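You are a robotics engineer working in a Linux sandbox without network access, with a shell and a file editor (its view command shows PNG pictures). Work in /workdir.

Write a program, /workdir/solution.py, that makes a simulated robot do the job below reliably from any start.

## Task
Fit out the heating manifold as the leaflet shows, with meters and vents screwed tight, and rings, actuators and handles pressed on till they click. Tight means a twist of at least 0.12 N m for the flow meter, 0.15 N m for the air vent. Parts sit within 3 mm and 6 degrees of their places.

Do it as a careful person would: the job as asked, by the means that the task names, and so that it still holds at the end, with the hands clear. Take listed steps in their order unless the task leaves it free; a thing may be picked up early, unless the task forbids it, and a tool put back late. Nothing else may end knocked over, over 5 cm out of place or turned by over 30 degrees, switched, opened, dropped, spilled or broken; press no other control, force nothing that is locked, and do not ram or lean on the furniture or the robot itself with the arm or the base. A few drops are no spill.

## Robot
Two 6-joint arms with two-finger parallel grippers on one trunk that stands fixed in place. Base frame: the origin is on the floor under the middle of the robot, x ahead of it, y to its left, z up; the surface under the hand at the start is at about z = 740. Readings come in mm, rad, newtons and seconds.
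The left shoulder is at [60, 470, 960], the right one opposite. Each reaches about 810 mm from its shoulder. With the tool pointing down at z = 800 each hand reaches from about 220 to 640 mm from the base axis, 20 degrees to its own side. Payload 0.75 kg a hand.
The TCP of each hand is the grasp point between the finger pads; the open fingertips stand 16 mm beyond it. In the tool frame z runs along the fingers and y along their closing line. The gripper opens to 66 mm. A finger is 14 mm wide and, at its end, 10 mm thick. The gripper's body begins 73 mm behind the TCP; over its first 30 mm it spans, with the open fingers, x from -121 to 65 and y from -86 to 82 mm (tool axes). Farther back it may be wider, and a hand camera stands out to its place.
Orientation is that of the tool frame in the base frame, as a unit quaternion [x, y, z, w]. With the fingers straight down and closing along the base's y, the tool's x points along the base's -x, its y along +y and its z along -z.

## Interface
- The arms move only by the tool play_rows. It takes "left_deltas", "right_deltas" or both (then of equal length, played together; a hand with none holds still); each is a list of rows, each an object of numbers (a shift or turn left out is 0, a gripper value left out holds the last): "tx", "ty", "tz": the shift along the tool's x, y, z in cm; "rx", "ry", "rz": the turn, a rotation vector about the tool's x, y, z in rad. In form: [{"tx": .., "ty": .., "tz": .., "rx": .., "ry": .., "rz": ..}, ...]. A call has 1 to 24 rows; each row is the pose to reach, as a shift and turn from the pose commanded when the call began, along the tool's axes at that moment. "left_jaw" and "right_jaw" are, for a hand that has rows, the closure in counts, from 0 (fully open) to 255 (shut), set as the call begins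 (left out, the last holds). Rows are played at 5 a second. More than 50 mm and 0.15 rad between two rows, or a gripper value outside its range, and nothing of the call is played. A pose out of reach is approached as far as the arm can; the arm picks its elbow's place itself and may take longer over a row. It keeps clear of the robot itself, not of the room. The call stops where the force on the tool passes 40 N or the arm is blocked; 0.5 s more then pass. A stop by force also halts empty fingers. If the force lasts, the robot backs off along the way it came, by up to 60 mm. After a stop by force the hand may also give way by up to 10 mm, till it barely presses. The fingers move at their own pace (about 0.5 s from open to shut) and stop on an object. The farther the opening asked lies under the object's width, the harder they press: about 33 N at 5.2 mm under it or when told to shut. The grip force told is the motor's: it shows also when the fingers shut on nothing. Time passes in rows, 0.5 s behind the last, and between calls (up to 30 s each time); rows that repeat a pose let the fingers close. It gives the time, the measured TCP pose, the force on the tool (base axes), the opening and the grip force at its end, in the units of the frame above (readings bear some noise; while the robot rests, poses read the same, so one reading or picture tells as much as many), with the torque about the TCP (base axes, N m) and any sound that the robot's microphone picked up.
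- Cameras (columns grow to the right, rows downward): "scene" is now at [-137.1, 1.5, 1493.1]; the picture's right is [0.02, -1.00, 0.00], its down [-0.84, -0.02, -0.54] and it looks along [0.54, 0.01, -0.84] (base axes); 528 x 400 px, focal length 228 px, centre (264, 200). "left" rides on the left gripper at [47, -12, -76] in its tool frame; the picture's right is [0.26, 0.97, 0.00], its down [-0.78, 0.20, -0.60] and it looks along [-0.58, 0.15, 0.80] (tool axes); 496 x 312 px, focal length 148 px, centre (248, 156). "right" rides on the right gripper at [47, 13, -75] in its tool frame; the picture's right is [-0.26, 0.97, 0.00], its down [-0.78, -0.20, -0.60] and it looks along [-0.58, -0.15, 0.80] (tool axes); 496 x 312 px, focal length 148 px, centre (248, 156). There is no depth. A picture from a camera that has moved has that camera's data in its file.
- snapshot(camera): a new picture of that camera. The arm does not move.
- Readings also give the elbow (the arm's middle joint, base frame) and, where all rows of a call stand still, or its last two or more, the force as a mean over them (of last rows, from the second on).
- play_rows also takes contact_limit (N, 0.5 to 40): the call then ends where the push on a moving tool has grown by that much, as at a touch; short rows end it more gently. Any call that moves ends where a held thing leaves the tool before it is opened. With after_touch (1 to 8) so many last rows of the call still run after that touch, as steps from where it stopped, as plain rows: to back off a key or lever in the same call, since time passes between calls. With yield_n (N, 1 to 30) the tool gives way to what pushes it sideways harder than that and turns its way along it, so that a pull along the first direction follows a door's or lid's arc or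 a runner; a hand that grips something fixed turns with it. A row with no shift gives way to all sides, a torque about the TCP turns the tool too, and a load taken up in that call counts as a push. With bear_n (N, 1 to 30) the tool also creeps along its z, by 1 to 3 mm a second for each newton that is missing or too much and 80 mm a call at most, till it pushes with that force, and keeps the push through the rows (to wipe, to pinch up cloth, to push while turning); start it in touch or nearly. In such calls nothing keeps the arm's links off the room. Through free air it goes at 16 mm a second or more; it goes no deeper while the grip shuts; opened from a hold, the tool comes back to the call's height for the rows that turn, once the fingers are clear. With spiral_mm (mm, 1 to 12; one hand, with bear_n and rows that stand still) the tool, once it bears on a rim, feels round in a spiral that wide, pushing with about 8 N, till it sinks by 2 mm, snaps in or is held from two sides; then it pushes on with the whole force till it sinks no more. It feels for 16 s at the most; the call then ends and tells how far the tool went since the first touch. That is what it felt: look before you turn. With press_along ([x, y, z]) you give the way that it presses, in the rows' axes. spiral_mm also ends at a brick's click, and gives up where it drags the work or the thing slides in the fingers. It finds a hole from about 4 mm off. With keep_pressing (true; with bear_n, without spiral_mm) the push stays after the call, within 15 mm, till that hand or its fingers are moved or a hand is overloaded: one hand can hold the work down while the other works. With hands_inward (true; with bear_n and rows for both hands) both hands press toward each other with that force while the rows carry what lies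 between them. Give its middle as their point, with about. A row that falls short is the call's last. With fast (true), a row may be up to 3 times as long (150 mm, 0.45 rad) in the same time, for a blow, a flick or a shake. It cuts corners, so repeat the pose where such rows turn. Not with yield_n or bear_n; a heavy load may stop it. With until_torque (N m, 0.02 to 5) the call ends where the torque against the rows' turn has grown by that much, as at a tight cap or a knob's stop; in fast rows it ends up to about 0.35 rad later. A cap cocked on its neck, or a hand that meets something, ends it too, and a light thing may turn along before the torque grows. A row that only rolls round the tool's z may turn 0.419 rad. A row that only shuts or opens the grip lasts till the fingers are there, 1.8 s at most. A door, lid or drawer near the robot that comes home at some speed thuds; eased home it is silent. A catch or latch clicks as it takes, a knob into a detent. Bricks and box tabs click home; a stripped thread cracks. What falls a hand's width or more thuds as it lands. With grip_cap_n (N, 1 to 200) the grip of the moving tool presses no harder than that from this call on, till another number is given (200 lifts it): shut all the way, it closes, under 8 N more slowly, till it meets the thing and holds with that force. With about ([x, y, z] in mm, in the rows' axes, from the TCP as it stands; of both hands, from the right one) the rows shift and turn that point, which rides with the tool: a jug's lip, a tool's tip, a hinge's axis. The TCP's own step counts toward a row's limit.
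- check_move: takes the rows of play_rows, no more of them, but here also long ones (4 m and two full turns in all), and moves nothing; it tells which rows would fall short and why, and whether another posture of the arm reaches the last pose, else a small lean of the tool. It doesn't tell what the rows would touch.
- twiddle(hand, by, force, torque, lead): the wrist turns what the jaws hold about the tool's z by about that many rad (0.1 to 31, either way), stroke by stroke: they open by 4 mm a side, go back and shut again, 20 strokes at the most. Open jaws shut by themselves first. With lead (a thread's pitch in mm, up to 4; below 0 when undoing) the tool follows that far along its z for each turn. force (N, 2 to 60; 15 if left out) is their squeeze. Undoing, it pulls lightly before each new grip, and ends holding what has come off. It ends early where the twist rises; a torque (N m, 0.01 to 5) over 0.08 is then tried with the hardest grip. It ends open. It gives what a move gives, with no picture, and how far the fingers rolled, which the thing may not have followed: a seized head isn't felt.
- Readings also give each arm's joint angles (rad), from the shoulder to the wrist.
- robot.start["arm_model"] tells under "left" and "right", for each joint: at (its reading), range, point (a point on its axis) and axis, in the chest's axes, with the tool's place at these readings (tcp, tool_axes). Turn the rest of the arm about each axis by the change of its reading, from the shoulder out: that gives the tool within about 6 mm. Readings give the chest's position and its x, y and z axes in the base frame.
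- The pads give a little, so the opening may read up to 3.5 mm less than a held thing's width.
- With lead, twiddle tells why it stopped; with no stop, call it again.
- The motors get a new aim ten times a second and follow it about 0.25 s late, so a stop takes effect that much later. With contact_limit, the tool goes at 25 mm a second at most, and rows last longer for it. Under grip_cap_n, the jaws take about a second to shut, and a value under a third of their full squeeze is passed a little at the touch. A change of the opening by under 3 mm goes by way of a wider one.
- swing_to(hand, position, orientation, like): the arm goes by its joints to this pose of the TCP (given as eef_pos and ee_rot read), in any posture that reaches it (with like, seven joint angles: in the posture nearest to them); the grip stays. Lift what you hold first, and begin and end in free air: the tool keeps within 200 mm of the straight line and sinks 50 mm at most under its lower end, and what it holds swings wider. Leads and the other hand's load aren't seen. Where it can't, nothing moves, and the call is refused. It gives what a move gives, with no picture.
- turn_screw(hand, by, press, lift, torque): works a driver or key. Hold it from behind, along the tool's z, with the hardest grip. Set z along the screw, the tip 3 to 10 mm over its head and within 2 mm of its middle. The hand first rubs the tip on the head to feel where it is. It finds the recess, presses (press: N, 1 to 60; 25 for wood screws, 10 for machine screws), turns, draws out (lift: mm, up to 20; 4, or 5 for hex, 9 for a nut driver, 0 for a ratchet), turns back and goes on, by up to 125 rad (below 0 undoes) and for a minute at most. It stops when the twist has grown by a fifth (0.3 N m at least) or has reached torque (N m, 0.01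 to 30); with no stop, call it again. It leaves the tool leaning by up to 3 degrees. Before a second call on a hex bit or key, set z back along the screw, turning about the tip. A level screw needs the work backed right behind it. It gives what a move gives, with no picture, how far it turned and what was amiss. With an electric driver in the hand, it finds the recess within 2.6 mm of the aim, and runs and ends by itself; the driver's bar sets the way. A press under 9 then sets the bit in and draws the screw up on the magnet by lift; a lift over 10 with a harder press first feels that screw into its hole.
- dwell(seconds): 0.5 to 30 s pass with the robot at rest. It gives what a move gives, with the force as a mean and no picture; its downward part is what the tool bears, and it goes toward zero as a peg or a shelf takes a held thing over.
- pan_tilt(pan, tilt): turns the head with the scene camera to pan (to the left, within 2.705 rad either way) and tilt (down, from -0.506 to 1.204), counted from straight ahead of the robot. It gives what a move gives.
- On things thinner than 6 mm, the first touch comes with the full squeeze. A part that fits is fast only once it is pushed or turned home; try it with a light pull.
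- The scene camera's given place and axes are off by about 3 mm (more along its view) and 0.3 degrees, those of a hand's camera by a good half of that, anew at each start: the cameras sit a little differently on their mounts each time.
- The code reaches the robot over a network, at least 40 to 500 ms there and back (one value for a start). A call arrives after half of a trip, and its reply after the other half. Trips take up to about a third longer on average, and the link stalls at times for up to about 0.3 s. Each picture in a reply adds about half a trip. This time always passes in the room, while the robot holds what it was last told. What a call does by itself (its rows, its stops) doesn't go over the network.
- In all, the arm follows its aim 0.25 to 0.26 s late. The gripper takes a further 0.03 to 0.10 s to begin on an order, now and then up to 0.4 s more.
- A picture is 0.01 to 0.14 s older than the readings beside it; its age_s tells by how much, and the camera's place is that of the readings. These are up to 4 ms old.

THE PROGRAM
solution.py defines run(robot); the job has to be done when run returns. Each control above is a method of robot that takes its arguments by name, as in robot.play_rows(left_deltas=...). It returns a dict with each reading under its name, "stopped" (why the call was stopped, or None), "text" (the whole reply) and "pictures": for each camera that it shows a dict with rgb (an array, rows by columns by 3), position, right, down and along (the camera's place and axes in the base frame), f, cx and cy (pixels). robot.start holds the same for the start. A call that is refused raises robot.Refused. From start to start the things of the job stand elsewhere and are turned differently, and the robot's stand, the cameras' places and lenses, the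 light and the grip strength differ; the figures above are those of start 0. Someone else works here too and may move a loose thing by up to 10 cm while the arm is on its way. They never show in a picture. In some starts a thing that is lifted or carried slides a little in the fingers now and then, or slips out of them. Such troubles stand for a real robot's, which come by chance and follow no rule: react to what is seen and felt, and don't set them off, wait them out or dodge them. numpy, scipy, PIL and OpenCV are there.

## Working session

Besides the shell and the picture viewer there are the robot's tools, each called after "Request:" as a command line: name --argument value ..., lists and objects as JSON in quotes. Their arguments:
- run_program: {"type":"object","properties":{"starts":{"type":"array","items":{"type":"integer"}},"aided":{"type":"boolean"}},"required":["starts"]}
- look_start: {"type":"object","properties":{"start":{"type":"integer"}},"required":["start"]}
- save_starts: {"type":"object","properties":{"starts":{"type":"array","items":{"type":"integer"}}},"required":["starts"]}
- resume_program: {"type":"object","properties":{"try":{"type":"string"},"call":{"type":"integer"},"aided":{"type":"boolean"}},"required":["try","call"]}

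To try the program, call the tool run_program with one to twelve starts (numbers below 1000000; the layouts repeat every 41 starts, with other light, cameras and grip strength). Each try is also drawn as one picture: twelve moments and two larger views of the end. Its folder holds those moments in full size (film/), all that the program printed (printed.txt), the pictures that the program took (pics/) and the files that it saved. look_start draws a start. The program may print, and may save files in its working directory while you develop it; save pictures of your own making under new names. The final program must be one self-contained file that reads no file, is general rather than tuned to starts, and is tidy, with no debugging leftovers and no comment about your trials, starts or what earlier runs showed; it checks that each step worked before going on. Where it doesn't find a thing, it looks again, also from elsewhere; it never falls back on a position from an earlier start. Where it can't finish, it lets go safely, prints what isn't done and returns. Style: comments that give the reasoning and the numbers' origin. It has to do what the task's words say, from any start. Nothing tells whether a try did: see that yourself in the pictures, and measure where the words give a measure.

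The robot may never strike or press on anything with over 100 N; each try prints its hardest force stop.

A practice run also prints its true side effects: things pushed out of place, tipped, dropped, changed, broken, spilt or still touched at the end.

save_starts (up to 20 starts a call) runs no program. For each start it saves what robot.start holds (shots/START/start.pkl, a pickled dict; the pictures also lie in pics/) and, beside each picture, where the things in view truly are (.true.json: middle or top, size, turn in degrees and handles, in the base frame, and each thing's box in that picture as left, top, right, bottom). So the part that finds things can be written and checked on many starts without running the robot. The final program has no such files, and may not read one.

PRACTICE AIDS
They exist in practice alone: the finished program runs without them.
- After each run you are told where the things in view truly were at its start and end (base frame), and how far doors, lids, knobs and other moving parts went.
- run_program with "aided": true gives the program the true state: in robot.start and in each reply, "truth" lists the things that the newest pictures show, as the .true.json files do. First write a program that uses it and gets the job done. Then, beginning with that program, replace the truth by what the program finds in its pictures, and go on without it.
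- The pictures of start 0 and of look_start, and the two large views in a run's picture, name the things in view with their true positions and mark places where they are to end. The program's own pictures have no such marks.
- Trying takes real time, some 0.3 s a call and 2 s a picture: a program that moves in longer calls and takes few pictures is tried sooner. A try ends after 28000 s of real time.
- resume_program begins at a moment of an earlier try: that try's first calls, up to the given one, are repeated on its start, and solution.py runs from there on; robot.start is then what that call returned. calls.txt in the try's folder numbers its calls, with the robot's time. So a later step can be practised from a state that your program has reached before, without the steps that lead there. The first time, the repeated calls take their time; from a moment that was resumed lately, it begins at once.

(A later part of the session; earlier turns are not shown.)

```bash
cd /workdir; cat src/f_scene.py; cat runlib.py lg.py
```

```text
from e_net import *  # DEV

# ---------------------------------------------------------------- what is where

def misfit(difference, weight):
    """Squared length of a difference, in spreads."""
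    return difference @ weight @ difference


def loosened(weight, spread):
    return np.linalg.inv(np.linalg.inv(weight) + spread ** 2 * np.eye(3))


def robust_mean(values, weights, start):
    """The weighted mean of vectors near start, and its weight; those some spreads off count little."""
    mean = start
    for _ in range(4):
        shares = [weight / (1 + misfit(value - mean, weight) / 8) for value, weight in zip(values, weights)]
        mean = np.linalg.solve(sum(shares), sum(share @ value for share, value in zip(shares, values)))
    return mean, sum(shares)


class Thing(Sighting):
    """Something that has been sighted, with its pose from all its sightings."""

    def __init__(self, sighting, scene):
        super().__init__(sighting.mark, sighting.middle, sighting.axis, sighting.wing)
        self.kind = KINDS[self.mark] if self.mark < PORT else None
        self.scene, self.sightings, self.belief = scene, [], 0.0
        self.add(sighting)

    def add(self, sighting):
        self.sightings = sorted(self.sightings, key=lambda s: -np.trace(s.weight))[:11] + [sighting]
        # True things mostly get log odds over 3 from the finder, look-alikes under 1.
        self.belief = min(self.belief + np.clip(sighting.evidence / 3, 0, 1), 4.0)
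        self.middle, self.weight = robust_mean([s.middle for s in self.sightings], [s.weight for s in self.sightings], self.middle)
        self.fuse_axes()
        if self.kind:
            self.rest()
        elif self.mark == CORNER:
            covariance = np.linalg.inv(self.weight)
            self.middle = self.middle + covariance[2] * (TABLE_Z - self.middle[2]) / covariance[2, 2]

    def fuse_axes(self):
        """One picture may show a part end for end, so this starts from the axis that most agree with."""
        def agreeing(axis, other):
            return -axis if self.kind is RING and axis @ other < 0 else axis

        def support(candidate):
            return sum(np.trace(s.axis_weight) ** 0.5 * np.exp(-(angle(agreeing(s.axis, candidate.axis), candidate.axis) / 0.35) ** 2)
                       for s in self.sightings)

        best = max(self.sightings, key=support)
        axis, self.axis_weight = robust_mean([agreeing(s.axis, best.axis) for s in self.sightings],
                                             [s.axis_weight for s in self.sightings], best.axis)
        self.axis = agreeing(unit(axis), EZ)
        if is_winged(self.mark):
            self.wing = np.linalg.eigh(sum(np.trace(s.weight) * np.outer(s.wing, s.wing) for s in self.sightings))[1][:, 2]

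    def rest(self):
        """Sharpens the pose by what holds the part up: a picture tells height less well than the flat table does."""
        tilt = angle(self.axis, EZ) / DEG
        floors, level = self.scene.floors_at(self.middle, self.kind.radius + 2)
        # Only these tilts are stable on level ground; in a sleeve or at an edge others are, too.
        nearest = min([0, 180] + list(self.kind.rests), key=lambda rest: abs(rest - tilt))
        if abs(nearest - tilt) < (12 if level else 4):
            self.axis = unit(self.axis * [1, 1, 0] + 1e-9 * EX) * np.sin(nearest * DEG) + EZ * np.cos(nearest * DEG)
        if is_winged(self.mark) and abs(self.wing[2]) < 0.12:
            self.wing = unit(self.wing * [1, 1, 0])
        covariance = np.linalg.inv(self.weight)
        gap = min((floor + self.kind.lowest(self.pose[:3, :3]) - self.middle[2] for floor in floors), key=abs)
        variance = covariance[2, 2] + (0.5 if level else 1.0) ** 2
        if abs(gap) < 1.5 + 2.5 * variance ** 0.5:
            self.middle = self.middle + covariance[2] * gap / variance
            self.weight = self.weight + np.outer(EZ, EZ) / (variance - covariance[2, 2])

    def doubt(self, spread=2.0, axis_spread=0.1):
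        """Boils the sightings down to one loose one, so that the next pictures decide."""
        self.sightings = [Sighting(self.mark, self.middle, self.axis, self.wing, spread, axis_spread)]
        self.weight = self.sightings[0].weight


class Fixture:
    """The manifold or the board: a known pattern of marks, standing on the table at some x, y and yaw."""

    def __init__(self):
        self.state, self.weight = None, None
        self.agreeing = 0      # marks that the last picture showed in their places
        self.missed = 0        # marks looked for in vain since it was last seen well

    @property
    def pose(self):
        return pose([*self.state[:2], TABLE_Z], turn(self.state[2] * EZ))

    def find(self, things, marks, least):
        """Tries every yaw with every thing as every mark of its class; keeps the pose that explains the most."""
        pairs = [(thing, local[:3, 3]) for thing in things for mark, local in marks
                 if thing.mark == mark and abs(thing.middle[2] - TABLE_Z - local[2, 3]) < 10]
        if len(pairs) < least:
            return False
        seen, local = np.array([t.middle[:2] for t, _ in pairs]), np.array([local for _, local in pairs])
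        worth = np.array([min(thing.belief, 3) for thing, _ in pairs])
        best = (0,)
        for yaw in np.arange(0, 360, 1.5) * DEG:
            origins = seen - (local @ turn(yaw * EZ).T)[:, :2]
            distances = norm(origins[:, None] - origins)
            scores = np.exp(-(distances / 5) ** 2) @ worth
            if scores.max() > best[0]:
                best = scores.max(), [*origins[scores.argmax()], yaw], distances[scores.argmax()] < 7
        if np.sum(best[2]) < least:
            return False
        self.state, self.weight, self.missed = np.array(best[1]), np.diag([0.01, 0.01, 100.0]), 0
        self.update([pair for pair, agrees in zip(pairs, best[2]) if agrees])
        return True

    def update(self, pairs):
        """Takes in (sighting, where that lies in the fixture's frame) pairs; returns how many agree."""
        before, weight, agreeing = self.state, self.weight, 0
        for _ in range(5):
            weight, pull, agreeing = self.weight.copy(), self.weight @ (before - self.state), 0
            for sighting, local in pairs:
                lever = self.pose[:3, :3] @ local
                miss = sighting.middle - self.pose[:3, 3] - lever
                slope = np.column_stack([EX, EY, np.cross(EZ, lever)])
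                off = misfit(miss, sighting.weight)
                share = slope.T @ sighting.weight / (1 + off / 6)
                weight, pull, agreeing = weight + share @ slope, pull + share @ miss, agreeing + (off < 20)
            self.state = self.state + np.linalg.solve(weight, pull)
        self.weight = weight
        return agreeing

    def doubt(self, spread):
        """It may have shifted by this much, and turned by as much at 150 mm from its middle."""
        self.weight = np.linalg.inv(np.linalg.inv(self.weight) + np.diag([spread, spread, spread / 150]) ** 2)


class Scene:
    """Keeps track of the manifold, the board, the loose parts and whatever else is in the way."""

    def __init__(self):
        self.eyes, self.seats = Eyes(), leaflet_steps()
        self.manifold, self.board = Fixture(), Fixture()
        self.things = []
        self.table_edge = 0.0      # x of the table's near edge
        self.located = False       # whether the manifold and the board have been found

    @property
    def lost(self):
        """Whether a few pictures in a row have failed to show the manifold or the board where it was."""
        return max(self.manifold.missed, self.board.missed) > 24

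    def parts(self, kind=None):
        """The loose parts, the surest first."""
        return sorted((t for t in self.things if t.kind and kind in (None, t.kind)), key=lambda t: -t.belief)

    def forget(self, thing):
        self.things = [t for t in self.things if t is not thing]

    def expect(self, kind, placed):
        """Notes a part that has just been set down."""
        self.things.append(Thing(Sighting(kind.index, placed[:3, 3], placed[:3, 2], placed[:3, 1], 2.0, 0.1), self))
        self.things[-1].belief = 2.5

    def missing(self, kind):
        """How many more parts of a kind are needed than are known to lie about."""
        return sum(seat.kind is kind and not seat.filled for seat in self.seats) - sum(t.belief > 1.2 for t in self.parts(kind))

    def seat_pose(self, seat):
        return self.manifold.pose @ seat.local

    def seat_around(self, thing):
        """The open seat that a loose part has got into or onto, if any."""
        for seat in self.seats:
            x, y, out = apply(inverse(self.seat_pose(seat)), [thing.middle])[0]
            if seat.kind is thing.kind and not seat.filled and np.hypot(x, y) < 12 and -6 < out < seat.mouth + 5:
                return seat
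        return None

    def floors_at(self, point, radius):
        """The heights on which a part at this point may rest, and whether the ground there is level and bare."""
        if not self.located:
            return (TABLE_Z, TABLE_Z + BOARD_HEIGHT), False
        local = apply(inverse(self.board.pose), [point])[0]
        outside = np.max(np.abs(local[:2]) - BOARD_HALF)
        floors = [TABLE_Z] * int(outside > -radius) + [TABLE_Z + BOARD_HEIGHT] * int(outside < 4)
        by_sleeve = any(np.hypot(local[0] - x, local[1] - y) < r + radius for x, y, r, _ in SLEEVES)
        return floors, len(floors) == 1 and not by_sleeve

    def in_work_area(self, points):
        """The kit's own stretch of the table: from 75 mm past the manifold to 230 mm past the board."""
        return ((apply(inverse(self.manifold.pose), points)[..., 0] < 205)
                & np.all(apply(inverse(self.board.pose), points)[..., :2] < [330, 400], -1))

    def plausible(self, sighting):
        """Whether a sighting can be what it is taken for, rather than a print on the leaflet or a fitted part."""
        height = sighting.middle[2] - TABLE_Z
        if not -25 < height < (35 if sighting.mark == CORNER else 215):
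            return False
        if not self.located:
            return True
        local = apply(inverse(self.manifold.pose), [sighting.middle])[0]
        if sighting.mark >= PORT:
            return sighting.mark != CORNER or (-760 < local[0] < 160 and local[1] > 90)
        on_manifold = abs(local[0] + 40) < 185 and abs(local[1]) < 80
        if any(seat.filled and norm(local - seat.middle) < (22 if seat.kind.index == sighting.mark else 12) for seat in self.seats):
            return False
        # A bare port looks much like a ring or a cap.
        if (any(norm(local - mark + 4 * EZ) < 9 for _, mark in MANIFOLD_MARKS)
                and not any(seat.kind.index == sighting.mark and norm(local - seat.middle) < 15 for seat in self.seats)):
            return False
        return self.in_work_area([sighting.middle])[0] and (height < 75 or on_manifold)

    def manifold_marks(self):
        """The marks that are not covered, and the fitted parts that show well, as (class, pose in the manifold's frame)."""
        filled = [seat for seat in self.seats if seat.filled]
        marks = [(mark, pose(local, swing(EZ, EX) if mark in (INLET, PLUG) else np.eye(3))) for mark, local in MANIFOLD_MARKS
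                 if all(norm((local - seat.middle)[:2]) > 10 for seat in filled)]
        return marks + [(seat.kind.index, seat.local) for seat in filled if seat.done and seat.kind not in (RING, INSERT)]

    def observe(self, view, search=True):
        """Takes in a picture. Without search, only the manifold is looked at."""
        if self.located:
            self.follow(view, self.manifold, self.manifold_marks())
            if search:
                self.follow(view, self.board, BOARD_MARKS)
        if not search:
            return
        expected = [t for t in self.things if view.shows(t.middle, 420) and (t.kind or t.mark >= PACK or not self.located)]
        proposed = [p for p in self.eyes.propose(view) if not PORT <= p.mark <= SLEEVE or not self.located]
        for guess in proposed:
            if PORT <= guess.mark <= PACK:
                guess.axis = -EY if guess.mark in (INLET, PLUG) else EZ
        guesses = [s for s in self.eyes.refine(view, proposed + expected, 1) if s.seen > 0.1]
        sightings = []
        for s in sorted(self.eyes.refine(view, guesses, 2), key=lambda s: s.blur):
            ray = unit(s.middle - view.eye)
            held = view.load and (norm(s.middle - (view.tool @ view.load.pose)[:3, 3]) < 35 or view.hides(s.middle))
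            if s.seen > 0.5 and self.plausible(s) and not held:
                twin = next((o for o in sightings if o.mark == s.mark and norm(np.cross(o.middle - s.middle, ray)) < 9), s)
                twin.evidence = max(twin.evidence, s.evidence)
                sightings += [s] * (twin is s)
        unseen = list(expected)
        for s in sightings:
            offs = [misfit(s.middle - t.middle, np.linalg.inv(np.linalg.inv(s.weight) + np.linalg.inv(t.weight) + 2 * np.eye(3)))
                    if t.mark == s.mark else np.inf for t in self.things]
            if offs and min(offs) < 20:
                thing = self.things[np.argmin(offs)]
                thing.add(s)
                # The refiner alone takes too much for what it is told to expect, so the finder has to agree where it looks.
                if s.evidence > -1.5 or angle(thing.middle - view.eye, -EZ) > Eyes.CONE - 4 * DEG:
                    unseen = [t for t in unseen if t is not thing]
            elif s.evidence > 0.7:
                self.things.append(Thing(s, self))
        for thing in unseen:
            if not view.hides(thing.middle):
                # A close look from above counts most; from afar, other parts may be in the way.
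                thing.belief -= np.interp(norm((thing.middle - view.eye) * [1.6, 1.6, 1]), [220, 480], [1.6, 0.25])
        self.tidy()

    def follow(self, view, fixture, marks):
        """Corrects a fixture's pose by those of its marks that the picture shows."""
        marks = [(mark, local, fixture.pose @ local) for mark, local in marks]
        marks = [m for m in marks if view.shows(m[2][:3, 3], 330) and not view.hides(m[2][:3, 3])]
        sightings = self.eyes.refine(view, [Sighting(mark, t[:3, 3], t[:3, 2], t[:3, 1]) for mark, _, t in marks])
        fixture.doubt(0.3)
        fixture.agreeing = fixture.update([(s, m[1][:3, 3]) for s, m in zip(sightings, marks) if s.seen > 0.6])
        fixture.missed = 0 if fixture.agreeing >= max(2, 0.4 * len(marks)) else fixture.missed + len(marks)

    def tidy(self):
        """Drops what is no longer believed in, and the less certain of two parts in one place."""
        def clash(thing, surer):
            if thing.kind and surer.kind:
                return surer.kind.contains(apply(inverse(surer.pose), [thing.middle]), 3)[0]
            return thing.mark == surer.mark and norm(thing.middle - surer.middle) < (10 if thing.mark < PACK else 30)

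        kept = []
        for thing in sorted(self.things, key=lambda t: -t.belief):
            if thing.belief > 0.2 and not any(norm(thing.middle - t.middle) < 45 and clash(thing, t) for t in kept):
                kept.append(thing)
        self.things = kept

    def locate(self):
        """Finds the manifold and the board among the marks sighted so far."""
        self.located = self.manifold.find(self.things, self.manifold_marks(), 6) and self.board.find(self.things, BOARD_MARKS, 4)
        if self.located:
            self.things = [t for t in self.things if not PORT <= t.mark <= SLEEVE and self.plausible(t)]
            for thing in self.parts():
                thing.rest()
        return self.located

    def leaflets(self):
        """The poses of the standing leaflets, each at a foot corner."""
        corners = [t for t in self.things if t.mark == CORNER and t.belief > 0.8]
        sure, poses = [t for t in corners if t.belief > 1.5 and abs(t.axis[1]) > 0.8], []
        for corner in sure:
            # A corner tells the foot's direction to some degrees only; the other corner, 420 mm on, tells it well.
            feet = [t.middle - corner.middle for t in corners]
            foot = next((foot for foot in feet if abs(norm(foot) - 420) < 25 and foot @ corner.axis > 370),
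                        corner.axis + np.sign(corner.axis[1]) * EY)
            along = unit(foot * [1, 1, 0])
            back = np.cross(EZ, along) * np.sign(np.cross(EZ, along)[0])
            poses.append(pose([*corner.middle[:2], TABLE_Z], np.column_stack([along, back, EZ])))
        if not any(self.in_work_area([corner.middle])[0] for corner in sure):
            # The kit's own was not made out: take it to stand right behind the manifold and the board.
            poses += [self.manifold.pose @ pose([x, 150, 0]) for x in (-470, -180)]
        return poses

    def solids(self, without=(), bare=None):
        """Everything that the hands must keep clear of, less some things and what the part on the seat bare will cover."""
        stand = [block((0, 195), (-900, 900), (0, 840)), block((0, TRUNK_FRONT), (-250, 250), (0, 1600))]
        if not self.located:
            # Nothing is known: anything may stand as high as the manifold, bare or fitted, and a leaflet behind it.
            return np.concatenate([stand, [block((0, 900), (-900, 900), (0, TABLE_Z + 135 + 40 * self.seats[0].filled))],
                                   apply(pose([540, 900, TABLE_Z], turn(-np.pi / 2 * EZ)), LEAFLET_SOLIDS * [4.3, 1, 1])])
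        manifold, board = self.manifold.pose, self.board.pose
        groups = [stand, apply(manifold, MANIFOLD_SOLIDS), apply(board, BOARD_SOLIDS),
                  # The neighbouring jobs on both sides.
                  apply(manifold, [block((205, 900), (-300, 500), (0, 130))]),
                  apply(board, [block((-300, 500), (400, 900), (0, 30)), block((225, 500), (400, 900), (0, 280))])]
        groups += [apply(self.seat_pose(seat), seat.kind.solids) for seat in self.seats if seat.filled]
        groups += [apply(leaflet, LEAFLET_SOLIDS) for leaflet in self.leaflets()]
        for thing in self.things:
            if thing.kind and thing not in without:
                groups.append(apply(thing.pose, thing.kind.solids))
            elif thing.mark == PACK and thing.belief > 1.5:
                groups.append([post(43, 0, TABLE_Z + 20, thing.middle[:2])])
        solids = np.concatenate(groups)
        if bare is None:
            return solids
        cover = np.abs(apply(bare.local, bare.kind.points) - bare.middle).max(0)[:2] + 1
        return solids[np.any(np.abs(apply(inverse(manifold), solids) - bare.middle)[..., :2] > cover, (1, 2))]
import os; os.environ['OMP_NUM_THREADS']=os.environ['OPENBLAS_NUM_THREADS']='1'
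from dataA import *
from vis import *
from i_job import *
import glob
NAMES=['flow meter','lock ring','valve insert','valve actuator','air vent','dial thermometer','blue wing handle','red wing handle','inlet cap']
def load_run(name):
    p='/workdir/runs/%s/'%name; arms=[Kinematics(s,a[0],a[1]) for s,a in zip(('left','right'),pickle.load(open(p+'cal.pkl','rb')))]
    for a,c in zip(arms,pickle.load(open(p+'cal.pkl','rb'))): a.calibrate(c[2])
    V=[]
    with open(p+'views.pkl','rb') as f:
        while True:
            try: V.append(DV(pickle.load(f),arms))
            except EOFError: break
    return arms,V
def outline(w,kind,P,col=(255,0,255)):
    for sol in apply(P,kind.solids): cv2.polylines(w.rgb,[cv2.convexHull(np.round(w.project(sol)[0]*16).astype('i'))],True,col,1,cv2.LINE_AA,4)
def text(im,s,y=12): cv2.putText(im,s,(2,y),0,.42,(0,255,255),1); return im
class Off(Job):
    def __init__(s,name,call):
        p='/workdir/runs/%s/ck/'%name; n=max(int(f[:-4]) for f in os.listdir(p) if int(f[:-4])<=call); st=pickle.load(open(p+'%d.pkl'%n,'rb')); s.call=n
        sc=s.scene=Scene(); s.arms=[]
        for side,(sh,m,u,c,k,j,pk) in zip(('left','right'),st['arms']): a=Kinematics(side,sh,m); a.calibrate(u); a.side,a.q,a.load,a.opening=side,c,None,66; a.tool=a.true(c); s.arms.append(a)
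        for t,(f,d) in zip(sc.seats,st['seats']): t.filled,t.done=f,d
        for f,(x,w) in zip((sc.manifold,sc.board),st['fix']): f.state,f.weight=x,w
        sc.table_edge=st['edge']; sc.located=True
        for d in st['things']: t=Thing.__new__(Thing); t.__dict__.update(d); t.scene=sc; t.kind=KINDS[t.mark] if t.mark<PORT else None; sc.things.append(t)
        s.planner=Planner(sc,s.arms)
def plan_image(sc,c,th=None,half=75,size=300):
    H=Heights(sc.solids([th])); k=(np.array(c[:2])-H.CORNER).astype(int); im=np.clip((H.plans[0][k[0]-half:k[0]+half,k[1]-half:k[1]+half]/10-740)*2.5+40,0,255).astype('u1'); im=cv2.cvtColor(cv2.resize(im,(size,size),interpolation=0),cv2.COLOR_GRAY2RGB)
    if th:
        for sol in apply(th.pose,th.kind.solids): cv2.polylines(im,[cv2.convexHull(np.round((sol[:,:2]-c[:2]+half)[:,::-1]*size/2/half).astype('i'))],True,(255,0,255),1)
    return im[::-1,::-1].copy()
def near_views(V,c,n,lo=0,hi=1e9):
    W=[v for v in V if lo<=v.call<=hi and v.shows(c,400) and not v.hides(c)]
    return sorted(W,key=lambda v:norm(v.eye-c))[:n]
def why(P,sc,th):
    kind=th.kind; H=Heights(sc.solids([th])); g=P.any_grasp[kind]; F=frames_of(kind,th.pose); T=(F[:,None]@g['tool']).reshape(-1,4,4); W=np.tile(g['span'],len(F))
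    m=(-T[:,2,2]>np.cos(58*DEG))&(np.abs(T[:,2,1])<.7); T,W=T[m],W[m]; r=np.any([a.reaches(T) for a in P.arms],0); b=H.gap(apply(T,BODY),3)>6; f=H.gap(finger_points(T,W),0)>1.2
    return 'lean %d reach %d body %d fingers %d reach+body %d reach+fingers %d body+fingers %d all %d'%(m.sum(),r.sum(),b.sum(),f.sum(),(r&b).sum(),(r&f).sum(),(b&f).sum(),(r&b&f).sum())
"""summary of runs: python lg.py 027"""
import sys,glob,re
for d in sorted(glob.glob('/workdir/runs/%s*'%sys.argv[1])):
    try: L=open(d+'/log.txt').read().split('\n')
    except FileNotFoundError: continue
    print('==',d.split('/')[-1],'done',sum('] DONE' in l for l in L),'picks',sum('goes for' in l for l in L))
    last=None;n=0
    for l in L:
        b=l.partition('] ')[2] if l.startswith('[') else l
        if not l or b.startswith(('  ','twist','DONE','calibration','board ')) or 'goes for' in b: continue
        if b==last: n+=1; continue
        if n: print('      x',n+1)
        last=b;n=0; print('  ',re.sub(r' t\d+ c\d+\]',']',l)[:170] if 'END' not in l else l[:170])
```

```bash
cd /workdir; cat src/g_plan.py
```

```text
from f_scene import *  # DEV

# ---------------------------------------------------------------- room for the hand

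def box_points(low, high, step):
    """Points on the faces of a box."""
    axes = [np.linspace(a, b, int(np.ceil((b - a) / step)) + 1) for a, b in zip(low, high)]
    grid = np.stack(np.meshgrid(*axes), -1).reshape(-1, 3)
    return grid[((grid == low) | (grid == high)).any(1)]


# The gripper in the tool frame. Fingers: shut, but thickened by the least play of 3.5 mm a side.
# Body: the rail, the hand's camera, the housing on the other side, and the wrist.
FINGERS = np.array([[x, side * y, z] for z in (16, 11, 5, -2, -10, -19, -29, -40, -51, -62, -73) for side in (-1, 1)
                    for x in finger_half_width(z) * np.linspace(-1, 1, 3 if z > -5 else 5)
                    for y in (0.01, 3.5 + finger_thickness(z))], np.float32)
BODY = np.vstack([box_points(np.array(low), np.array(high), 24) for low, high in (
    ((-20, -84, -80), (20, 84, PALM)), ((35, -22, -73), (58, 22, -72)), ((64, -22, -90), (65, 22, -83)),
    ((-121, -24, -97), (-38, 24, -96)), ((-121, -24, -135), (-120, 24, -116)),
    ((-38, -35, -225), (32, 35, -90)))]).astype(np.float32)
BODY = BODY[np.unique(np.round(BODY / 12), axis=0, return_index=True)[1]]


def finger_points(tools, widths):
    """The fingers at these poses, set for parts of these widths."""
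    tools = tools.astype(np.float32)
    spread = (np.asarray(widths)[..., None] / 2 * tools[..., :3, 1]).astype(np.float32)
    return apply(tools, FINGERS) + np.sign(FINGERS[:, 1:2]) * spread[..., None, :]


class Heights:
    """A plan of how high things stand, 1 mm a cell, widened by several margins."""

    CORNER, SHAPE = np.array([100, -850]), (780, 1600)
    MARGINS = (1.5, 3.5, 5.5, 8.5, 16.5)
    PLAY = (3.5, 4.5, 5.5, 7.0)      # how far beside a part each finger opens, for each of the first four
    TRAVEL_FLOOR = TABLE_Z + 98      # over a flow meter on the board, in case one has been moved

    def __init__(self, solids):
        plan = np.full(self.SHAPE, 10 * TABLE_Z, np.uint16)      # in tenths of a millimetre
        for solid in sorted(solids, key=lambda s: s[:, 2].max()):
            outline = cv2.convexHull(np.round(16 * (solid[:, :2] - self.CORNER)[:, ::-1]).astype(np.int32))
            cv2.fillConvexPoly(plan, outline, round(10 * solid[:, 2].max()), shift=4)
        self.plans = [cv2.dilate(plan, np.ones((3, 3)))]
        for step in np.diff(self.MARGINS).astype(int):
            disc = norm(pixel_grid((-step, -step), (2 * step + 1,) * 2)) < step + 0.4
            self.plans.append(cv2.dilate(self.plans[-1], disc.astype(np.uint8)))

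    def cells(self, points):
        rows, columns = (np.clip(points[..., k] + np.float32(0.5 - self.CORNER[k]), 0, self.SHAPE[k] - 1).astype(np.int32) for k in (0, 1))
        return rows * self.SHAPE[1] + columns

    def gap(self, points, level):
        """How far a set of points (last but one axis) stays above everything."""
        return (points[..., 2] - np.float32(0.1) * self.plans[level].take(self.cells(points))).min(-1)

    def room(self, tools, widths, eased=0):
        """For each pose the number of margins (0 to 4) by which the fingers pass; 0 if the body doesn't.

        The more the limits are eased (0 to 2), the closer the hand may come to things.
        """
        room = np.zeros(len(tools), int)
        left = np.flatnonzero(self.gap(apply(tools.astype(np.float32), BODY), 3 - eased) > 6 - 2.7 * eased)
        fingers = finger_points(tools[left], np.broadcast_to(widths, len(tools))[left])
        for level in range(4):
            free = self.gap(fingers, level) > (1.2, -1.5, -2.5)[eased]
            left, fingers = left[free], fingers[free]
            room[left] += 1
        return room

    def free_to_travel(self, tools, arm):
        """Whether the hand and its load keep well clear of everything at these poses."""
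        points = [finger_points(tools, arm.opening), apply(tools, BODY)]
        if arm.load:
            points.append(apply(tools @ arm.load.pose, arm.load.kind.points))
        points = np.concatenate(points, -2)
        points[..., 0] = np.maximum(points[..., 0], TRUNK_FRONT + 20)      # the robot keeps clear of its trunk by itself
        return (self.gap(points, 4) > 14) & (points[..., 2].min(-1) > self.TRAVEL_FLOOR)

    def spots(self, radius, table_edge):
        """Places on the table or the board with level ground within a radius, and how far that reaches."""
        plan = self.plans[0][::4, ::4]
        level = (cv2.morphologyEx(plan, cv2.MORPH_GRADIENT, np.ones((2, 2))) == 0) & (plan < 10 * (TABLE_Z + BOARD_HEIGHT + 1))
        level[:max(0, int(table_edge + 10 - self.CORNER[0]) // 4)] = False
        reach = 4 * cv2.distanceTransform(level.astype(np.uint8), cv2.DIST_L2, 5)
        cells = np.argwhere(reach > radius)
        return np.column_stack([4 * cells + self.CORNER, plan[tuple(cells.T)] / 10]), reach[tuple(cells.T)]


# ---------------------------------------------------------------- grasps and plans
#
# Plans are compared by a cost in which 1 is about as bad as leaning the hand by 45 degrees.

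# tool: the tool's pose in the part's frame as the fingers come; held: the same once they have shut.
# width: what they shut to; span: what they have to clear when open.
GRASP = np.dtype([("tool", float, (4, 4)), ("held", float, (4, 4)), ("width", float), ("span", float), ("cost", float)])


def square_grasps(kind):
    """The grasps that close squarely across a part's axis; the fingers may come at any angle to it.

    Held at 45 degrees, a lying part is brought upright by leaning the hand over from one side to the other.
    """
    found = []
    x, z = np.meshgrid(np.arange(-27, 27.1), np.arange(0.25, kind.length, 0.5) - kind.length / 2)
    # A handle may be held across its thickness, at the hub or on a wing, or by the wings' ends.
    for across, aside in ((0, 0), (0, -21), (0, 21), (1, 0)) if kind.winged else ((1, 0),):
        # How far the part stands out toward a finger, over the plane in which the finger lies.
        relief = np.zeros_like(x)
        for s in kind.stack:
            half = s[across] * (np.abs(x) < s[1 - across]) if kind.winged else np.sqrt(np.maximum(s[0] ** 2 - x ** 2, 0))
            relief = np.maximum(relief, half * (z > s[-2]) * (z < s[-1]))
        points, relief = np.column_stack([x[relief > 0], 0 * x[relief > 0], z[relief > 0]]), relief[relief > 0]
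        side = pose(np.zeros(3), turn((1 - across) * np.pi / 2 * EZ))
        for slant, hold, depth in itertools.product(range(-144, 145, 8), kind.holds, (0, 4, 8, 11, 14.5)):
            along = turn(slant * DEG * EY) @ -EZ
            tool = tool_pose(aside * EX + (hold - kind.length / 2) * EZ - depth * along, along, EY)
            u, _, w = apply(inverse(tool), points).T
            inside = np.minimum(FINGER_TIP - w, finger_half_width(w) - np.abs(u))
            half = relief[inside > -1.5].max()
            touched = (inside > 0.5) & (w > -10) & (relief > half - 0.15)
            if not touched.any() or w.min() < PALM + 14:
                continue
            # A short line of contact lets the part swivel, and one near the pad's rim may be missed.
            line, margin = np.ptp(points[touched, 2]), inside[touched].max()
            if line >= 5 and margin >= 2.4:
                # Thin stems and wings, a handle's span and a hexagon's corners are poor holds.
                poor = half > 25 or half < 5 or (kind is METER and half > 12)
                found.append((side @ tool, side @ tool, 2 * half, 2 * half,
                              0.25 * max(0, 6 - margin) + 0.15 * max(0, 9 - line)
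                              + 0.01 * abs(hold - kind.holds[0]) + 0.8 * poor + 0.05 * abs(aside)))
    return np.array(found, GRASP)


def awkward_grasps(kind, square):
    """Grasps that only serve to get a hemmed-in part into the open."""
    # With half the usual play, or askew, so that closing swings a slim part into line; a light
    # handle gives way the most.
    found = [(tool, held, width, span - 3.5, cost + 1.5) for tool, held, width, span, cost in square]
    slim = square[square["width"] < 24]
    for tip, swivel in itertools.product((0, -17, 17, -28, 28), (0, -17, 17)) if kind.winged else ((-17, 0), (17, 0)):
        askew = np.hypot(tip, swivel) * DEG
        twist = pose(8 * EZ) @ pose(np.zeros(3), turn([tip * DEG, 0, swivel * DEG])) @ pose(-8 * EZ)
        # The pads meet the part over some 16 mm, which takes that much more opening.
        found += [(tool @ twist, held, width, (span + 16 * np.sin(askew)) / np.cos(askew), cost + 1.5 + 2 * askew)
                  for tool, held, width, span, cost in slim if askew]
    # End to end along the part's axis; a handle by the height of one wing.
    ends = [([0, y, 3.5], 14) for y in (-17, 17)] if kind.winged else [([0, 0, 0], kind.length)] * (kind.length < 55)
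    for (middle, width), azimuth, depth in itertools.product(ends, range(0, 360, 15) if kind.winged else [0], (6, 10, 13.5)):
        along = heading(azimuth * DEG)
        tool = tool_pose(middle - depth * along, along, EZ)
        found.append((tool, tool, width, width, 1.5 + 0.05 * depth))
    return np.array(found, GRASP)


def frames_of(kind, placed):
    """All the poses in which a part would look as it does at this one."""
    frames = placed @ kind.symmetries
    return np.concatenate([frames, frames @ pose(np.zeros(3), turn(np.pi * EY))]) if kind is RING else frames


class Plan:
    """To take a thing, seen as lying in a frame, with an arm by a grasp; cost counts all that follows, too."""

    def __init__(self, cost, thing, arm, grasp, frame):
        self.cost, self.thing, self.arm, self.grasp, self.frame = cost, thing, arm, grasp, frame
        self.seat = None      # where to fit it, or else ...
        self.rest = None      # ... the pose at which to set it down, or else ...
        self.avoid = None     # ... it goes anywhere in the open, maybe away from this point


class Drag:
    """To press on a thing with shut fingers, from a tool pose, and slide it along the ground by a shift."""

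    def __init__(self, cost, thing, arm, start, shift):
        self.cost, self.thing, self.arm, self.start, self.shift = cost, thing, arm, start, shift


class Planner:
    DETOUR = 2.5         # setting a part down and taking it up again
    EASY = 3.2           # up to this, a part is taken as it lies

    def __init__(self, scene, arms):
        self.scene, self.arms = scene, arms
        self.square = {kind: square_grasps(kind) for kind in KINDS}
        self.any_grasp = {kind: np.concatenate([square, awkward_grasps(kind, square)]) for kind, square in self.square.items()}
        self.setbacks = []      # tool poses at which something went wrong

    def rate(self, arms, heights, tools, spans, rise=60 * EZ, eased=0):
        """Each arm's cost of working at these tool poses; inf where the hand can't, or can't leave by the shift rise.

        Plans are made with stricter limits than they are carried out with (eased), as no grip comes out quite as planned.
        """
        costs = np.full((len(arms), len(tools)), np.inf)
        lean, skew = np.arccos(np.clip(-tools[:, 2, 2], -1, 1)), np.abs(tools[:, 2, 1])
        left = np.flatnonzero((lean < (58 + 5 * eased) * DEG) & (skew < 0.7 + 0.05 * eased))
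        for arm, row in zip(arms, costs):
            q = np.stack([arm.joints(tools[left]), arm.joints(shifted(tools[left], rise))])
            # Leave the joints some room for corrections, more so where the elbow or the wrist is nearly straight.
            slack = np.minimum(q - JOINT_LOW, JOINT_HIGH - q).min((0, 2))
            straight = np.minimum(q[..., 2] - 0.42, q[..., 4] - 0.32).min(0)
            strain = np.maximum(0, 1 - straight / 0.42) + 0.15 * np.abs(q[0, :, 3]) + 0.04 * np.abs(q[0, :, 5])
            row[left] = np.where((slack > 0.06 - 0.028 * eased) & (straight > -0.04 * eased), strain, np.inf)
        left = np.flatnonzero(np.isfinite(costs).any(0))
        room = heights.room(tools[left], np.broadcast_to(spans, len(tools))[left], eased)
        costs[:, left] += np.array([np.inf, 2.5, 1.0, 0.3, 0.0])[room] + (lean[left] / (45 * DEG)) ** 2 + 1.5 * skew[left]
        for setback in self.setbacks:
            distance, rotation = apart(tools[left], setback)
            costs[:, left] += 1.2 * np.exp(-(distance / 20) ** 2 - (rotation / 0.6) ** 2)
        return costs

    def options(self, heights, kind, placed, grasps, rise=60 * EZ, eased=0):
        """For each arm and grasp, the least cost of holding a part at this pose, and the frame that gives it."""
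        frames = frames_of(kind, placed)
        table = np.stack([self.rate(self.arms, heights, (batch[:, None] @ grasps["tool"]).reshape(-1, 4, 4),
                                    np.tile(grasps["span"], len(batch)), rise, eased).reshape(len(self.arms), len(batch), -1)
                          for batch in np.split(frames, max(1, len(frames) // 12))], 1).reshape(len(self.arms), len(frames), -1)
        return table.min(1), frames[table.argmin(1)]

    def takings(self, thing, grasps, gone=(), eased=0):
        """The options for taking a thing up, if some other things were gone."""
        seat = self.scene.seat_around(thing)
        return self.options(Heights(self.scene.solids([thing, *gone], seat)), thing.kind, thing.pose, grasps,
                            self.rise_from(seat) if seat else 60 * EZ, eased)

    def fittings(self, seat, gone):
        """For each arm and square grasp, the cost of fitting a part held so, if some things were gone."""
        grasps = self.square[seat.kind]
        return grasps["cost"] + self.options(Heights(self.scene.solids(gone, seat)), seat.kind, self.scene.seat_pose(seat),
                                             grasps, self.rise_from(seat))[0]

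    def rise_from(self, seat):
        """From where a part comes to its seat: along its axis, and from above."""
        return self.scene.seat_pose(seat)[:3, 2] * (seat.mouth + 15) + 25 * EZ

    def resting_places(self, heights, kind, tilts, arm=None, avoid=None):
        """(cost, pose) for setting a part down, maybe by a given arm: where both get at it, and where either does with ease."""
        places = []
        for tilt in tilts:
            upright = tilt in (0, 180)
            spots, reach = heights.spots(12 + (kind.radius if upright else norm(kind.points).max()), self.scene.table_edge)
            # Near the table's edge a part might roll off, and near the manifold it would be in the way.
            costs = np.maximum(60 - reach, 0) / 40 + np.maximum(self.scene.table_edge + 90 - spots[:, 0], 0) / 50
            costs[~self.scene.in_work_area(spots) | (apply(inverse(self.scene.manifold.pose), spots)[:, 0] > -235)] = np.inf
            if arm:
                costs += np.maximum(norm(spots[:, :2] - arm.shoulder[:2]) - 560, 0) / 3
            if avoid is not None:
                costs += np.maximum(230 - norm(spots[:, :2] - avoid[:2]), 0) / 15
            # An upright hand works best from 330 to 530 mm from its shoulder.
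            stretch = [(np.maximum(np.abs(norm(spots[:, :2] - a.shoulder[:2]) - 430) - 100, 0) / 90) ** 2 for a in self.arms]
            for strain in [sum(stretch)] * (6 if upright else 2) + stretch * (2 if upright else 1):
                if not np.isfinite(costs).any():
                    break
                best = np.argmin(costs + strain)
                for azimuth in np.arange(0, 180 if upright else 360, 30) if kind.winged or not upright else (0,):
                    rotation = turn(azimuth * DEG * EZ) @ turn(tilt * DEG * EY)
                    places.append((costs[best] + kind.rests[tilt], pose(spots[best] + kind.lowest(rotation) * EZ, rotation)))
                costs[norm(spots - spots[best]) < 35] = np.inf
        return places

    def fitting(self, thing, seat):
        """The first step of the best way to get a thing onto a seat, or None."""
        kind, grasps = thing.kind, self.square[thing.kind]
        taking, frames = self.takings(thing, grasps)
        if np.isinf(taking).all():
            return None
        heights, holding = Heights(self.scene.solids([thing])), grasps["cost"]
        fitting = self.fittings(seat, [thing])
        total, rests = taking + fitting, np.full(taking.shape, None)
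        places, tables = [], []
        # Resting places are dear to rate, so each batch is only tried if the plan is still poor.
        for batch, good in (([0], self.DETOUR), ([tilt for tilt in kind.rests if tilt], 2 * self.DETOUR + 2)):
            if total.min() < fitting.min() + good + 0.5:
                break
            more = self.resting_places(heights, kind, batch)
            places, tables = places + more, tables + [self.options(heights, kind, rest, grasps)[0] for _, rest in more]
            if not places:
                continue
            onward, table = fitting, np.array(tables)
            for _ in range(3):      # the cost from having it in hand, with up to three more stops
                from_place = (table + onward).min((1, 2)) + [cost for cost, _ in places] + self.DETOUR
                by_place = table + holding + from_place[:, None, None]
                onward = np.minimum(fitting, by_place.min(0))
            better = taking + by_place.min(0) < total
            total, rests = np.where(better, taking + by_place.min(0), total), np.where(better, by_place.argmin(0), rests)
        best = np.unravel_index(total.argmin(), total.shape)
        if np.isinf(total[best]):
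            return None
        plan = Plan(total[best], thing, self.arms[best[0]], grasps[best[1]], frames[best])
        plan.seat, plan.rest = (seat, None) if rests[best] is None else (None, places[rests[best]][1])
        return plan

    def moving(self, thing, avoid=None, eased=0):
        """The best way to take a thing by any grasp at all and put it in the open, or None."""
        grasps = self.any_grasp[thing.kind]
        costs, frames = self.takings(thing, grasps, eased=eased)
        costs = costs + grasps["cost"]
        best = np.unravel_index(costs.argmin(), costs.shape)
        if np.isinf(costs[best]):
            return None
        plan = Plan(costs[best], thing, self.arms[best[0]], grasps[best[1]], frames[best])
        plan.avoid = avoid
        return plan

    def clearing(self, thing, grasps):
        """A plan that moves another part out of the way to a thing, if that makes taking it much easier."""
        def ease(gone):
            return (self.takings(thing, grasps, gone)[0] + grasps["cost"]).min()

        # A leaning hand reaches over parts up to 230 mm away.
        gone = sorted((t for t in self.scene.parts() if t is not thing and norm(t.middle - thing.middle) < 230),
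                      key=lambda t: -norm(t.middle - thing.middle))
        now, freed = ease([]), ease(gone)
        if now < self.EASY or not freed + 1.5 < now:
            return None
        for other in list(gone):
            if ease([t for t in gone if t is not other]) <= min(max(freed + 0.7, self.EASY), now - 1.5):
                gone.remove(other)
        return min(filter(None, (self.moving(other, thing.middle) for other in gone)), key=lambda plan: plan.cost, default=None)

    def dragging(self, thing):
        """The best way to slide a thing that is out of any good grasp's reach to a better place, or None."""
        kind, grasps, shut = thing.kind, self.square[thing.kind], -7      # shut fingers need no play
        heights, points = Heights(self.scene.solids([thing])), apply(thing.pose, np.vstack([kind.points, kind.points / 2]))

        def rate(tools):
            """The fingertips may sink by 4 mm under the thing's top."""
            return np.minimum(*(self.rate(self.arms, heights, shifted(tools, -4 * EZ), shut, eased=e) + 1.5 * e for e in (1, 2)))

        # The fingertips' lowest corner is set on the thing's top; the nearer to its middle, the less it tips.
        tools = np.array([pointing_down(0 * EZ, yaw * DEG, lean * DEG * heading(azimuth * DEG)) for yaw in range(0, 360, 10)
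                          for lean in range(0, 57, 7) for azimuth in range(0, 360, 12 if lean else 360)])
        corners = finger_points(tools, shut)
        lowness = np.exp(corners[..., 2:].min(1, keepdims=True) - corners[..., 2:])
        tools = shifted(tools, -(lowness * corners).sum(1) / lowness.sum(1))
        top = points[points[:, 2] > points[:, 2].max() - 1]
        asides = np.unique(np.round(np.multiply.outer([0, 0.3, 0.5, 0.7], top[::len(top) // 6 + 1] - top.mean(0)).reshape(-1, 3) / 5), axis=0) * 5
        starts = np.concatenate([shifted(tools, top.mean(0) + aside) for aside in asides])
        tipping = np.repeat(0.01 * norm(asides) ** 2, len(tools))
        best = np.argsort(np.concatenate([rate(batch).min(0) for batch in np.split(starts, len(asides))]) + tipping)[:300]
        starts, tipping, drags = starts[best], tipping[best], []
        for way in heading(np.arange(0, 360, 20) * DEG):
            costs = rate(starts)
            for length in range(15, 121, 15):
                # Under the load the sticking joints fall some 10 mm short.
                end, shift = shifted(thing.pose, length * way), (length + 10) * way
                costs = np.maximum(costs, rate(shifted(starts, shift)))
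                if heights.gap(points + length * way, 0) < -3 or end[0, 3] < self.scene.table_edge + 50 or np.isinf(costs).all():
                    break
                ease = min((self.options(heights, kind, end, grasps)[0] + grasps["cost"]).min(), 12)
                k, i = np.unravel_index((costs + tipping).argmin(), costs.shape)
                nearer = norm(thing.middle - self.arms[k].shoulder) - norm(end[:3, 3] - self.arms[k].shoulder)
                if ease < 12 or nearer > 0:
                    drags.append(Drag(3 + (costs[k, i] + tipping[i] + ease) / 2 - nearer / 100, thing, self.arms[k], starts[i], shift))
        return min(drags, key=lambda drag: drag.cost, default=None)

    def blockers(self, seat):
        """The loose parts that have got onto a seat, or else those that hem it in."""
        near = [t for t in self.scene.parts() if norm(t.middle - self.scene.seat_pose(seat)[:3, 3]) < 150]
        now = self.fittings(seat, []).min() if near else 0
        return ([t for t in near if self.scene.seat_around(t) is seat]
                or [t for t in near if now > self.EASY and self.fittings(seat, [t]).min() + 2 < now])

    def freeing(self, thing, avoid=None):
        """The best way to get a thing that can't be fitted from where it lies into the open, or None."""
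        plan = self.clearing(thing, self.square[thing.kind]) or self.moving(thing, avoid)
        if (not plan or plan.cost > 4.5) and thing.middle[2] < TABLE_Z + 60:
            plan = min(filter(None, (plan, self.dragging(thing))), key=lambda plan: plan.cost, default=None)
        return plan or self.clearing(thing, self.any_grasp[thing.kind]) or self.moving(thing, avoid, eased=1)

    def next_step(self, seat):
        """What to do next for a seat, or None."""
        blockers = self.blockers(seat)
        for thing in blockers:
            plan = self.freeing(thing, thing.middle)
            if plan:
                return plan
        if any(self.scene.seat_around(thing) is seat for thing in blockers):
            return None
        things = self.scene.parts(seat.kind)
        plans = [self.fitting(thing, seat) for thing in things]
        # Something seen only once may be a mistake.
        plan = min(filter(None, plans), key=lambda plan: plan.cost + 2 * max(0, 2 - plan.thing.belief), default=None)
        if plan:
            return self.clearing(plan.thing, self.square[seat.kind]) or plan
        return next(filter(None, map(self.freeing, things)), None)
```

```bash
cd /workdir; cat dataA.py | head -60; ls runs | tail -20; cat ml/real.py | head -80
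```

```text
from dev import *
class DV(View):
    load=None
    def __init__(s,d,arms):
        s.__dict__.update(d); s.arm=arms[d['side']=='right']; s.centre=np.array([247.5,155.5]); s.place()
    @property
    def rgb(s):
        if '_rgb' not in s.__dict__: s._rgb=cv2.imdecode(s.png,1)
        return s._rgb
def loadA(start):
    D=pickle.load(open('/workdir/data/A%d.pkl'%start,'rb')); arms=[Kinematics(s,*a) for s,a in zip(('left','right'),D['arms'])]
    V=[DV(d,arms) for d in D['views']]; things=[]
    for t in D['first']+[t for v in V for t in v.truth]:
        if not any(t['name']==u['name'] and norm(np.subtract(t['centre'],u['centre']))<6 for u in things): things.append(t)
    return arms,V,things
def loadC(s):
    arms,V,T=loadA(s); f='/workdir/data/C%d.pkl'%s
    if not os.path.exists(f):
        S=[v for v in V if v.tag=='survey']; calibrate(arms,S+[v for v in V if v.tag=='near'][::3])
        for v in V: v.place()
        from gauge import gauge
        pickle.dump(([a.unknowns for a in arms],gauge(V,T)),open(f,'wb'))
    u,G=pickle.load(open(f,'rb'))
    for a,x in zip(arms,u): a.calibrate(x)
    for v in V: v.place()
    return arms,V,T,G
026_start121
027_start126
027_start127
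027_start128
027_start129
027_start130
027_start131
027_start132
027_start133
028_start126
028_start127
028_start130
028_start131
028_start133
029_start126
029_start130
029_start131
030_start126
030_start130
030_start131
"""labels for the real pictures of a run (name) or of a collection (number): truth, evened out by a bundle fit"""
import os; os.environ['OMP_NUM_THREADS']=os.environ['OPENBLAS_NUM_THREADS']='1'
import sys; sys.path.insert(0,'/workdir')
import runlib; from runlib import *
import scipy.sparse as sp, scipy.sparse.linalg as spl
from types import SimpleNamespace as NS
cv2.setNumThreads(1); E=Eyes(); SE=leaflet_steps(); P2=lambda s:pose([s[0],s[1],740],turn(s[2]*EZ))
skew=lambda v:np.array([[0,-v[2],v[1]],[v[2],0,-v[0]],[-v[1],v[0],0]])
def get(name):
    if name.isdigit():
        arms,V,T,G=loadC(int(name)); B=G@pose(np.array([t for t in T if t['name']=='manifold kit board'][0]['centre'])*[1,1,0]+[-.5,0,740]); M=B@pose([0,-437,0],turn(-np.pi/2*EZ))
        st=lambda F:np.array([*F[:2,3],np.arctan2(F[1,0],F[0,0])])
        for v in V: v.truth=T; v.held=None; v.M=st(M); v.full=True
        return V,st(B),G
    arms,V=load_run(name); V=[v for v in V if v.truth is not None]; L=[i for i,v in enumerate(V) if v.tag=='near']
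    for i,v in enumerate(V): v.M=V[min(max(i+1,L[0]),len(V)-1)].manifold.copy(); v.full=False
    B=V[L[0]].boardstate; b=next(t for v in V for t in v.truth if t['name']=='manifold kit board')
    return V,B,P2(B)@inverse(pose([b['centre'][0]-.5,b['centre'][1],740]))
def same(t,u): return t['name']==u['name'] and norm(np.subtract(t['centre'],u['centre']))<1.8 and abs(t['tilt']-u['tilt'])<2.5 and (t['tilt']<3 and 'handle' not in t['name'] or abs((t['yaw']-u['yaw']+180)%360-180)<4)
def held_pose(v,t,G,last):
    k,gr,est=v.held; c=apply(inverse(v.tool)@G,[t['centre']])[0]; ph=np.arange(-180,180,.5)*DEG; R=turn(ph[:,None]*EY)@gr[:3,:3]; tilt=np.arccos(np.clip((v.tool[:3,:3]@R)[:,2,2],-1,1))/DEG
    e=np.abs(tilt-t['tilt']) if k!=1 else np.minimum(np.abs(tilt-t['tilt']),np.abs(180-tilt-t['tilt']))
    if e.min()>5 or abs(c[1]-gr[1,3])>3: return None
    if e[360]<2.6: i=np.argmin((e/.7)**2+(ph/DEG/1.5)**2)
    else:
        C=[i for i in range(720) if e[i]<=e[i-1] and e[i]<e[(i+1)%720] and e[i]<e.min()+1 and (k!=1 or abs(ph[i])<1.6)]
        if not C: return None
        W=[v.tool@pose(c,R[i]) for i in C]; S=E.refine(v,[Sighting(k,w[:3,3],w[:3,2],w[:3,1]) for w in W],3)
        i=C[np.argmin([angle(s.axis,w[:3,2])/DEG/6+.3*s.blur+norm(s.middle-w[:3,3])/4 for s,w in zip(S,W)])]
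    p=np.array([c[0],gr[1,3]*.7+c[1]*.3,c[2]])
    if norm(c-gr[:3,3])<2.2: p[[0,2]]=.55*p[[0,2]]+.45*gr[[0,2],3]
    return pose(p,R[i])
def resolve(V,k,c,t):
    tilt,yaw=t['tilt']*DEG,t['yaw']*DEG; W=sorted([v for v in V if v.shows(c,400) and not v.hides(c)],key=lambda v:norm(v.eye-c))[:8]; S=[]
    if k in(6,7): starts=[(R@EZ,R@heading(np.array(yaw))) for R in [turn(heading(np.array(yaw+np.pi/2*j))*tilt) for j in range(4)]]
    else: starts=[(heading(a)*np.sin(tilt)+EZ*np.cos(tilt),EY) for a in np.arange(8)*np.pi/4]
    fold=lambda a:min(a,np.pi-a) if k==1 else a
    for v in W:
        r=[s for s in E.refine(v,[Sighting(k,c,a,w) for a,w in starts],2) if norm(np.cross(s.middle-c,unit(c-v.eye)))<5 and abs(fold(angle(s.axis,EZ))-fold(tilt))<.45]
        if r: S.append(E.refine(v,[min(r,key=lambda s:s.blur)],1)[0])
    if not S or (len(S)<2 and tilt>1.3): return None
    th=Thing.__new__(Thing); th.mark=k; th.kind=KINDS[k]; th.sightings=S; th.wing=EY; th.fuse_axes()
    a=unit(th.axis*[1,1,0]+1e-9)*np.sin(fold(tilt))+EZ*np.cos(fold(tilt)); err=[min(angle(s.axis,a),angle(-s.axis,a) if k==1 else 9) for s in S]
    return tool_pose(c,a,th.wing if k in(6,7) else np.cross(EZ,a))[:3,:3] if np.mean(np.array(err)<.3)>.55 else None
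def label(name):
    V,B,G=get(name); ST=[]; other=[]
    for i,v in enumerate(V):
        v.parts=[]; v.hand=None
        for t in v.truth:
            if t['name'] not in NAMES:
                if ('pack' in t['name'] or t['name']=='manifold leaflet') and not any(same(t,u) for u in other): other.append(t)
                continue
            k=NAMES.index(t['name']); c=apply(G,[t['centre']])[0]
            if v.held and v.held[0]==k and norm(c-(v.tool@v.held[1])[:3,3])<32: v.hand=t; continue
            s=next((s for s in ST if same(s.t,t)),None)
            if not s: s=NS(t=t,k=k,seen=[],cs=[],R=None,seat=None); ST.append(s)
            s.seen.append(i); s.cs.append(t['centre'])
        if v.held: v.load=NS(kind=KINDS[v.held[0]],pose=v.held[2])
    for s in ST:
        s.c0=np.mean(s.cs,0); s.c=apply(G,[s.c0])[0]; t=s.t; W=[V[i] for i in s.seen]; M=P2(W[len(W)//2].M); l=apply(inverse(M),[s.c])[0]
        s.seat=next((q for q in SE if q.kind.index==s.k and norm((l-q.middle)[:2])<6 and -3<l[2]-q.middle[2]<8 and (abs(t['tilt']-90)<3 if s.k==8 else min(t['tilt'],180-t['tilt'])<3)),None)
        if s.seat and s.k==8 and abs(l[0]-s.seat.middle[0])>3.5: s.seat=None
        if s.seat: s.dz=0 if abs(s.c0[2]-740-s.seat.middle[2])<1.1 else s.c0[2]-740-s.seat.middle[2]
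        if t['tilt']<=2 or t['tilt']>=178:
            s.R=G[:3,:3]@turn([0,0,t['yaw']*DEG-np.pi/2])@turn([np.pi*(t['tilt']>90),0,0]); s.flat=next((z+KINDS[s.k].length/2 for z in(740,754) if abs(s.c0[2]-KINDS[s.k].length/2-z)<.9),None)
        else: s.flat=None; s.R=None if s.seat else resolve(W,s.k,s.c,t)
    for i,v in enumerate(V):
        v.doubtful=[]
        for s in ST:
            if i in s.seen or s.seen[0]<i<s.seen[-1] or (i<s.seen[0] and V[s.seen[0]].tag=='survey' and s.seen[0]<40): v.parts.append(s)
            elif s.seen[-1]<i and s.seat and s.dz==0 and not any(u.seat is s.seat and u.seen[0]>s.seen[0] and u.seen[0]<=i for u in ST) and not any(u.seat is s.seat for u in v.parts): v.parts.append(s)
            elif len(v.truth)>=16 and not any(u.k==s.k and min(i,s.seen[-1])<u.seen[0]<=max(i,s.seen[0]) and u is not s for u in ST) and not(v.held and v.held[0]==s.k): v.doubtful.append(s)
        keep=[]
        for s in sorted(v.parts,key=lambda s:(i not in s.seen,-s.seen[0])):
            if not any(u.k==s.k and (norm(u.c-s.c)<12 or s.seat and u.seat is s.seat) for u in keep): keep.append(s)
        v.parts=keep
    # the bundle: gauge 3, board 3, per view camera 6 + manifold 3, per state 3
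    nV=len(V); oV,oS=6,6+9*nV; N=oS+3*len(ST); idx={id(s):j for j,s in enumerate(ST)}; blocks=[]
    def add(terms,r,L,robust=False): blocks.append((np.concatenate([np.arange(o,o+J.shape[1]) for o,J in terms]),L@np.hstack([J for o,J in terms]),L@r,robust))
    I3=np.eye(3); C0=np.array([450,-100,0.]); plane=lambda p,c:np.column_stack([EX,EY,np.cross(EZ,p-c)]); D=lambda *sd:np.diag(1/np.array(sd,float))
```

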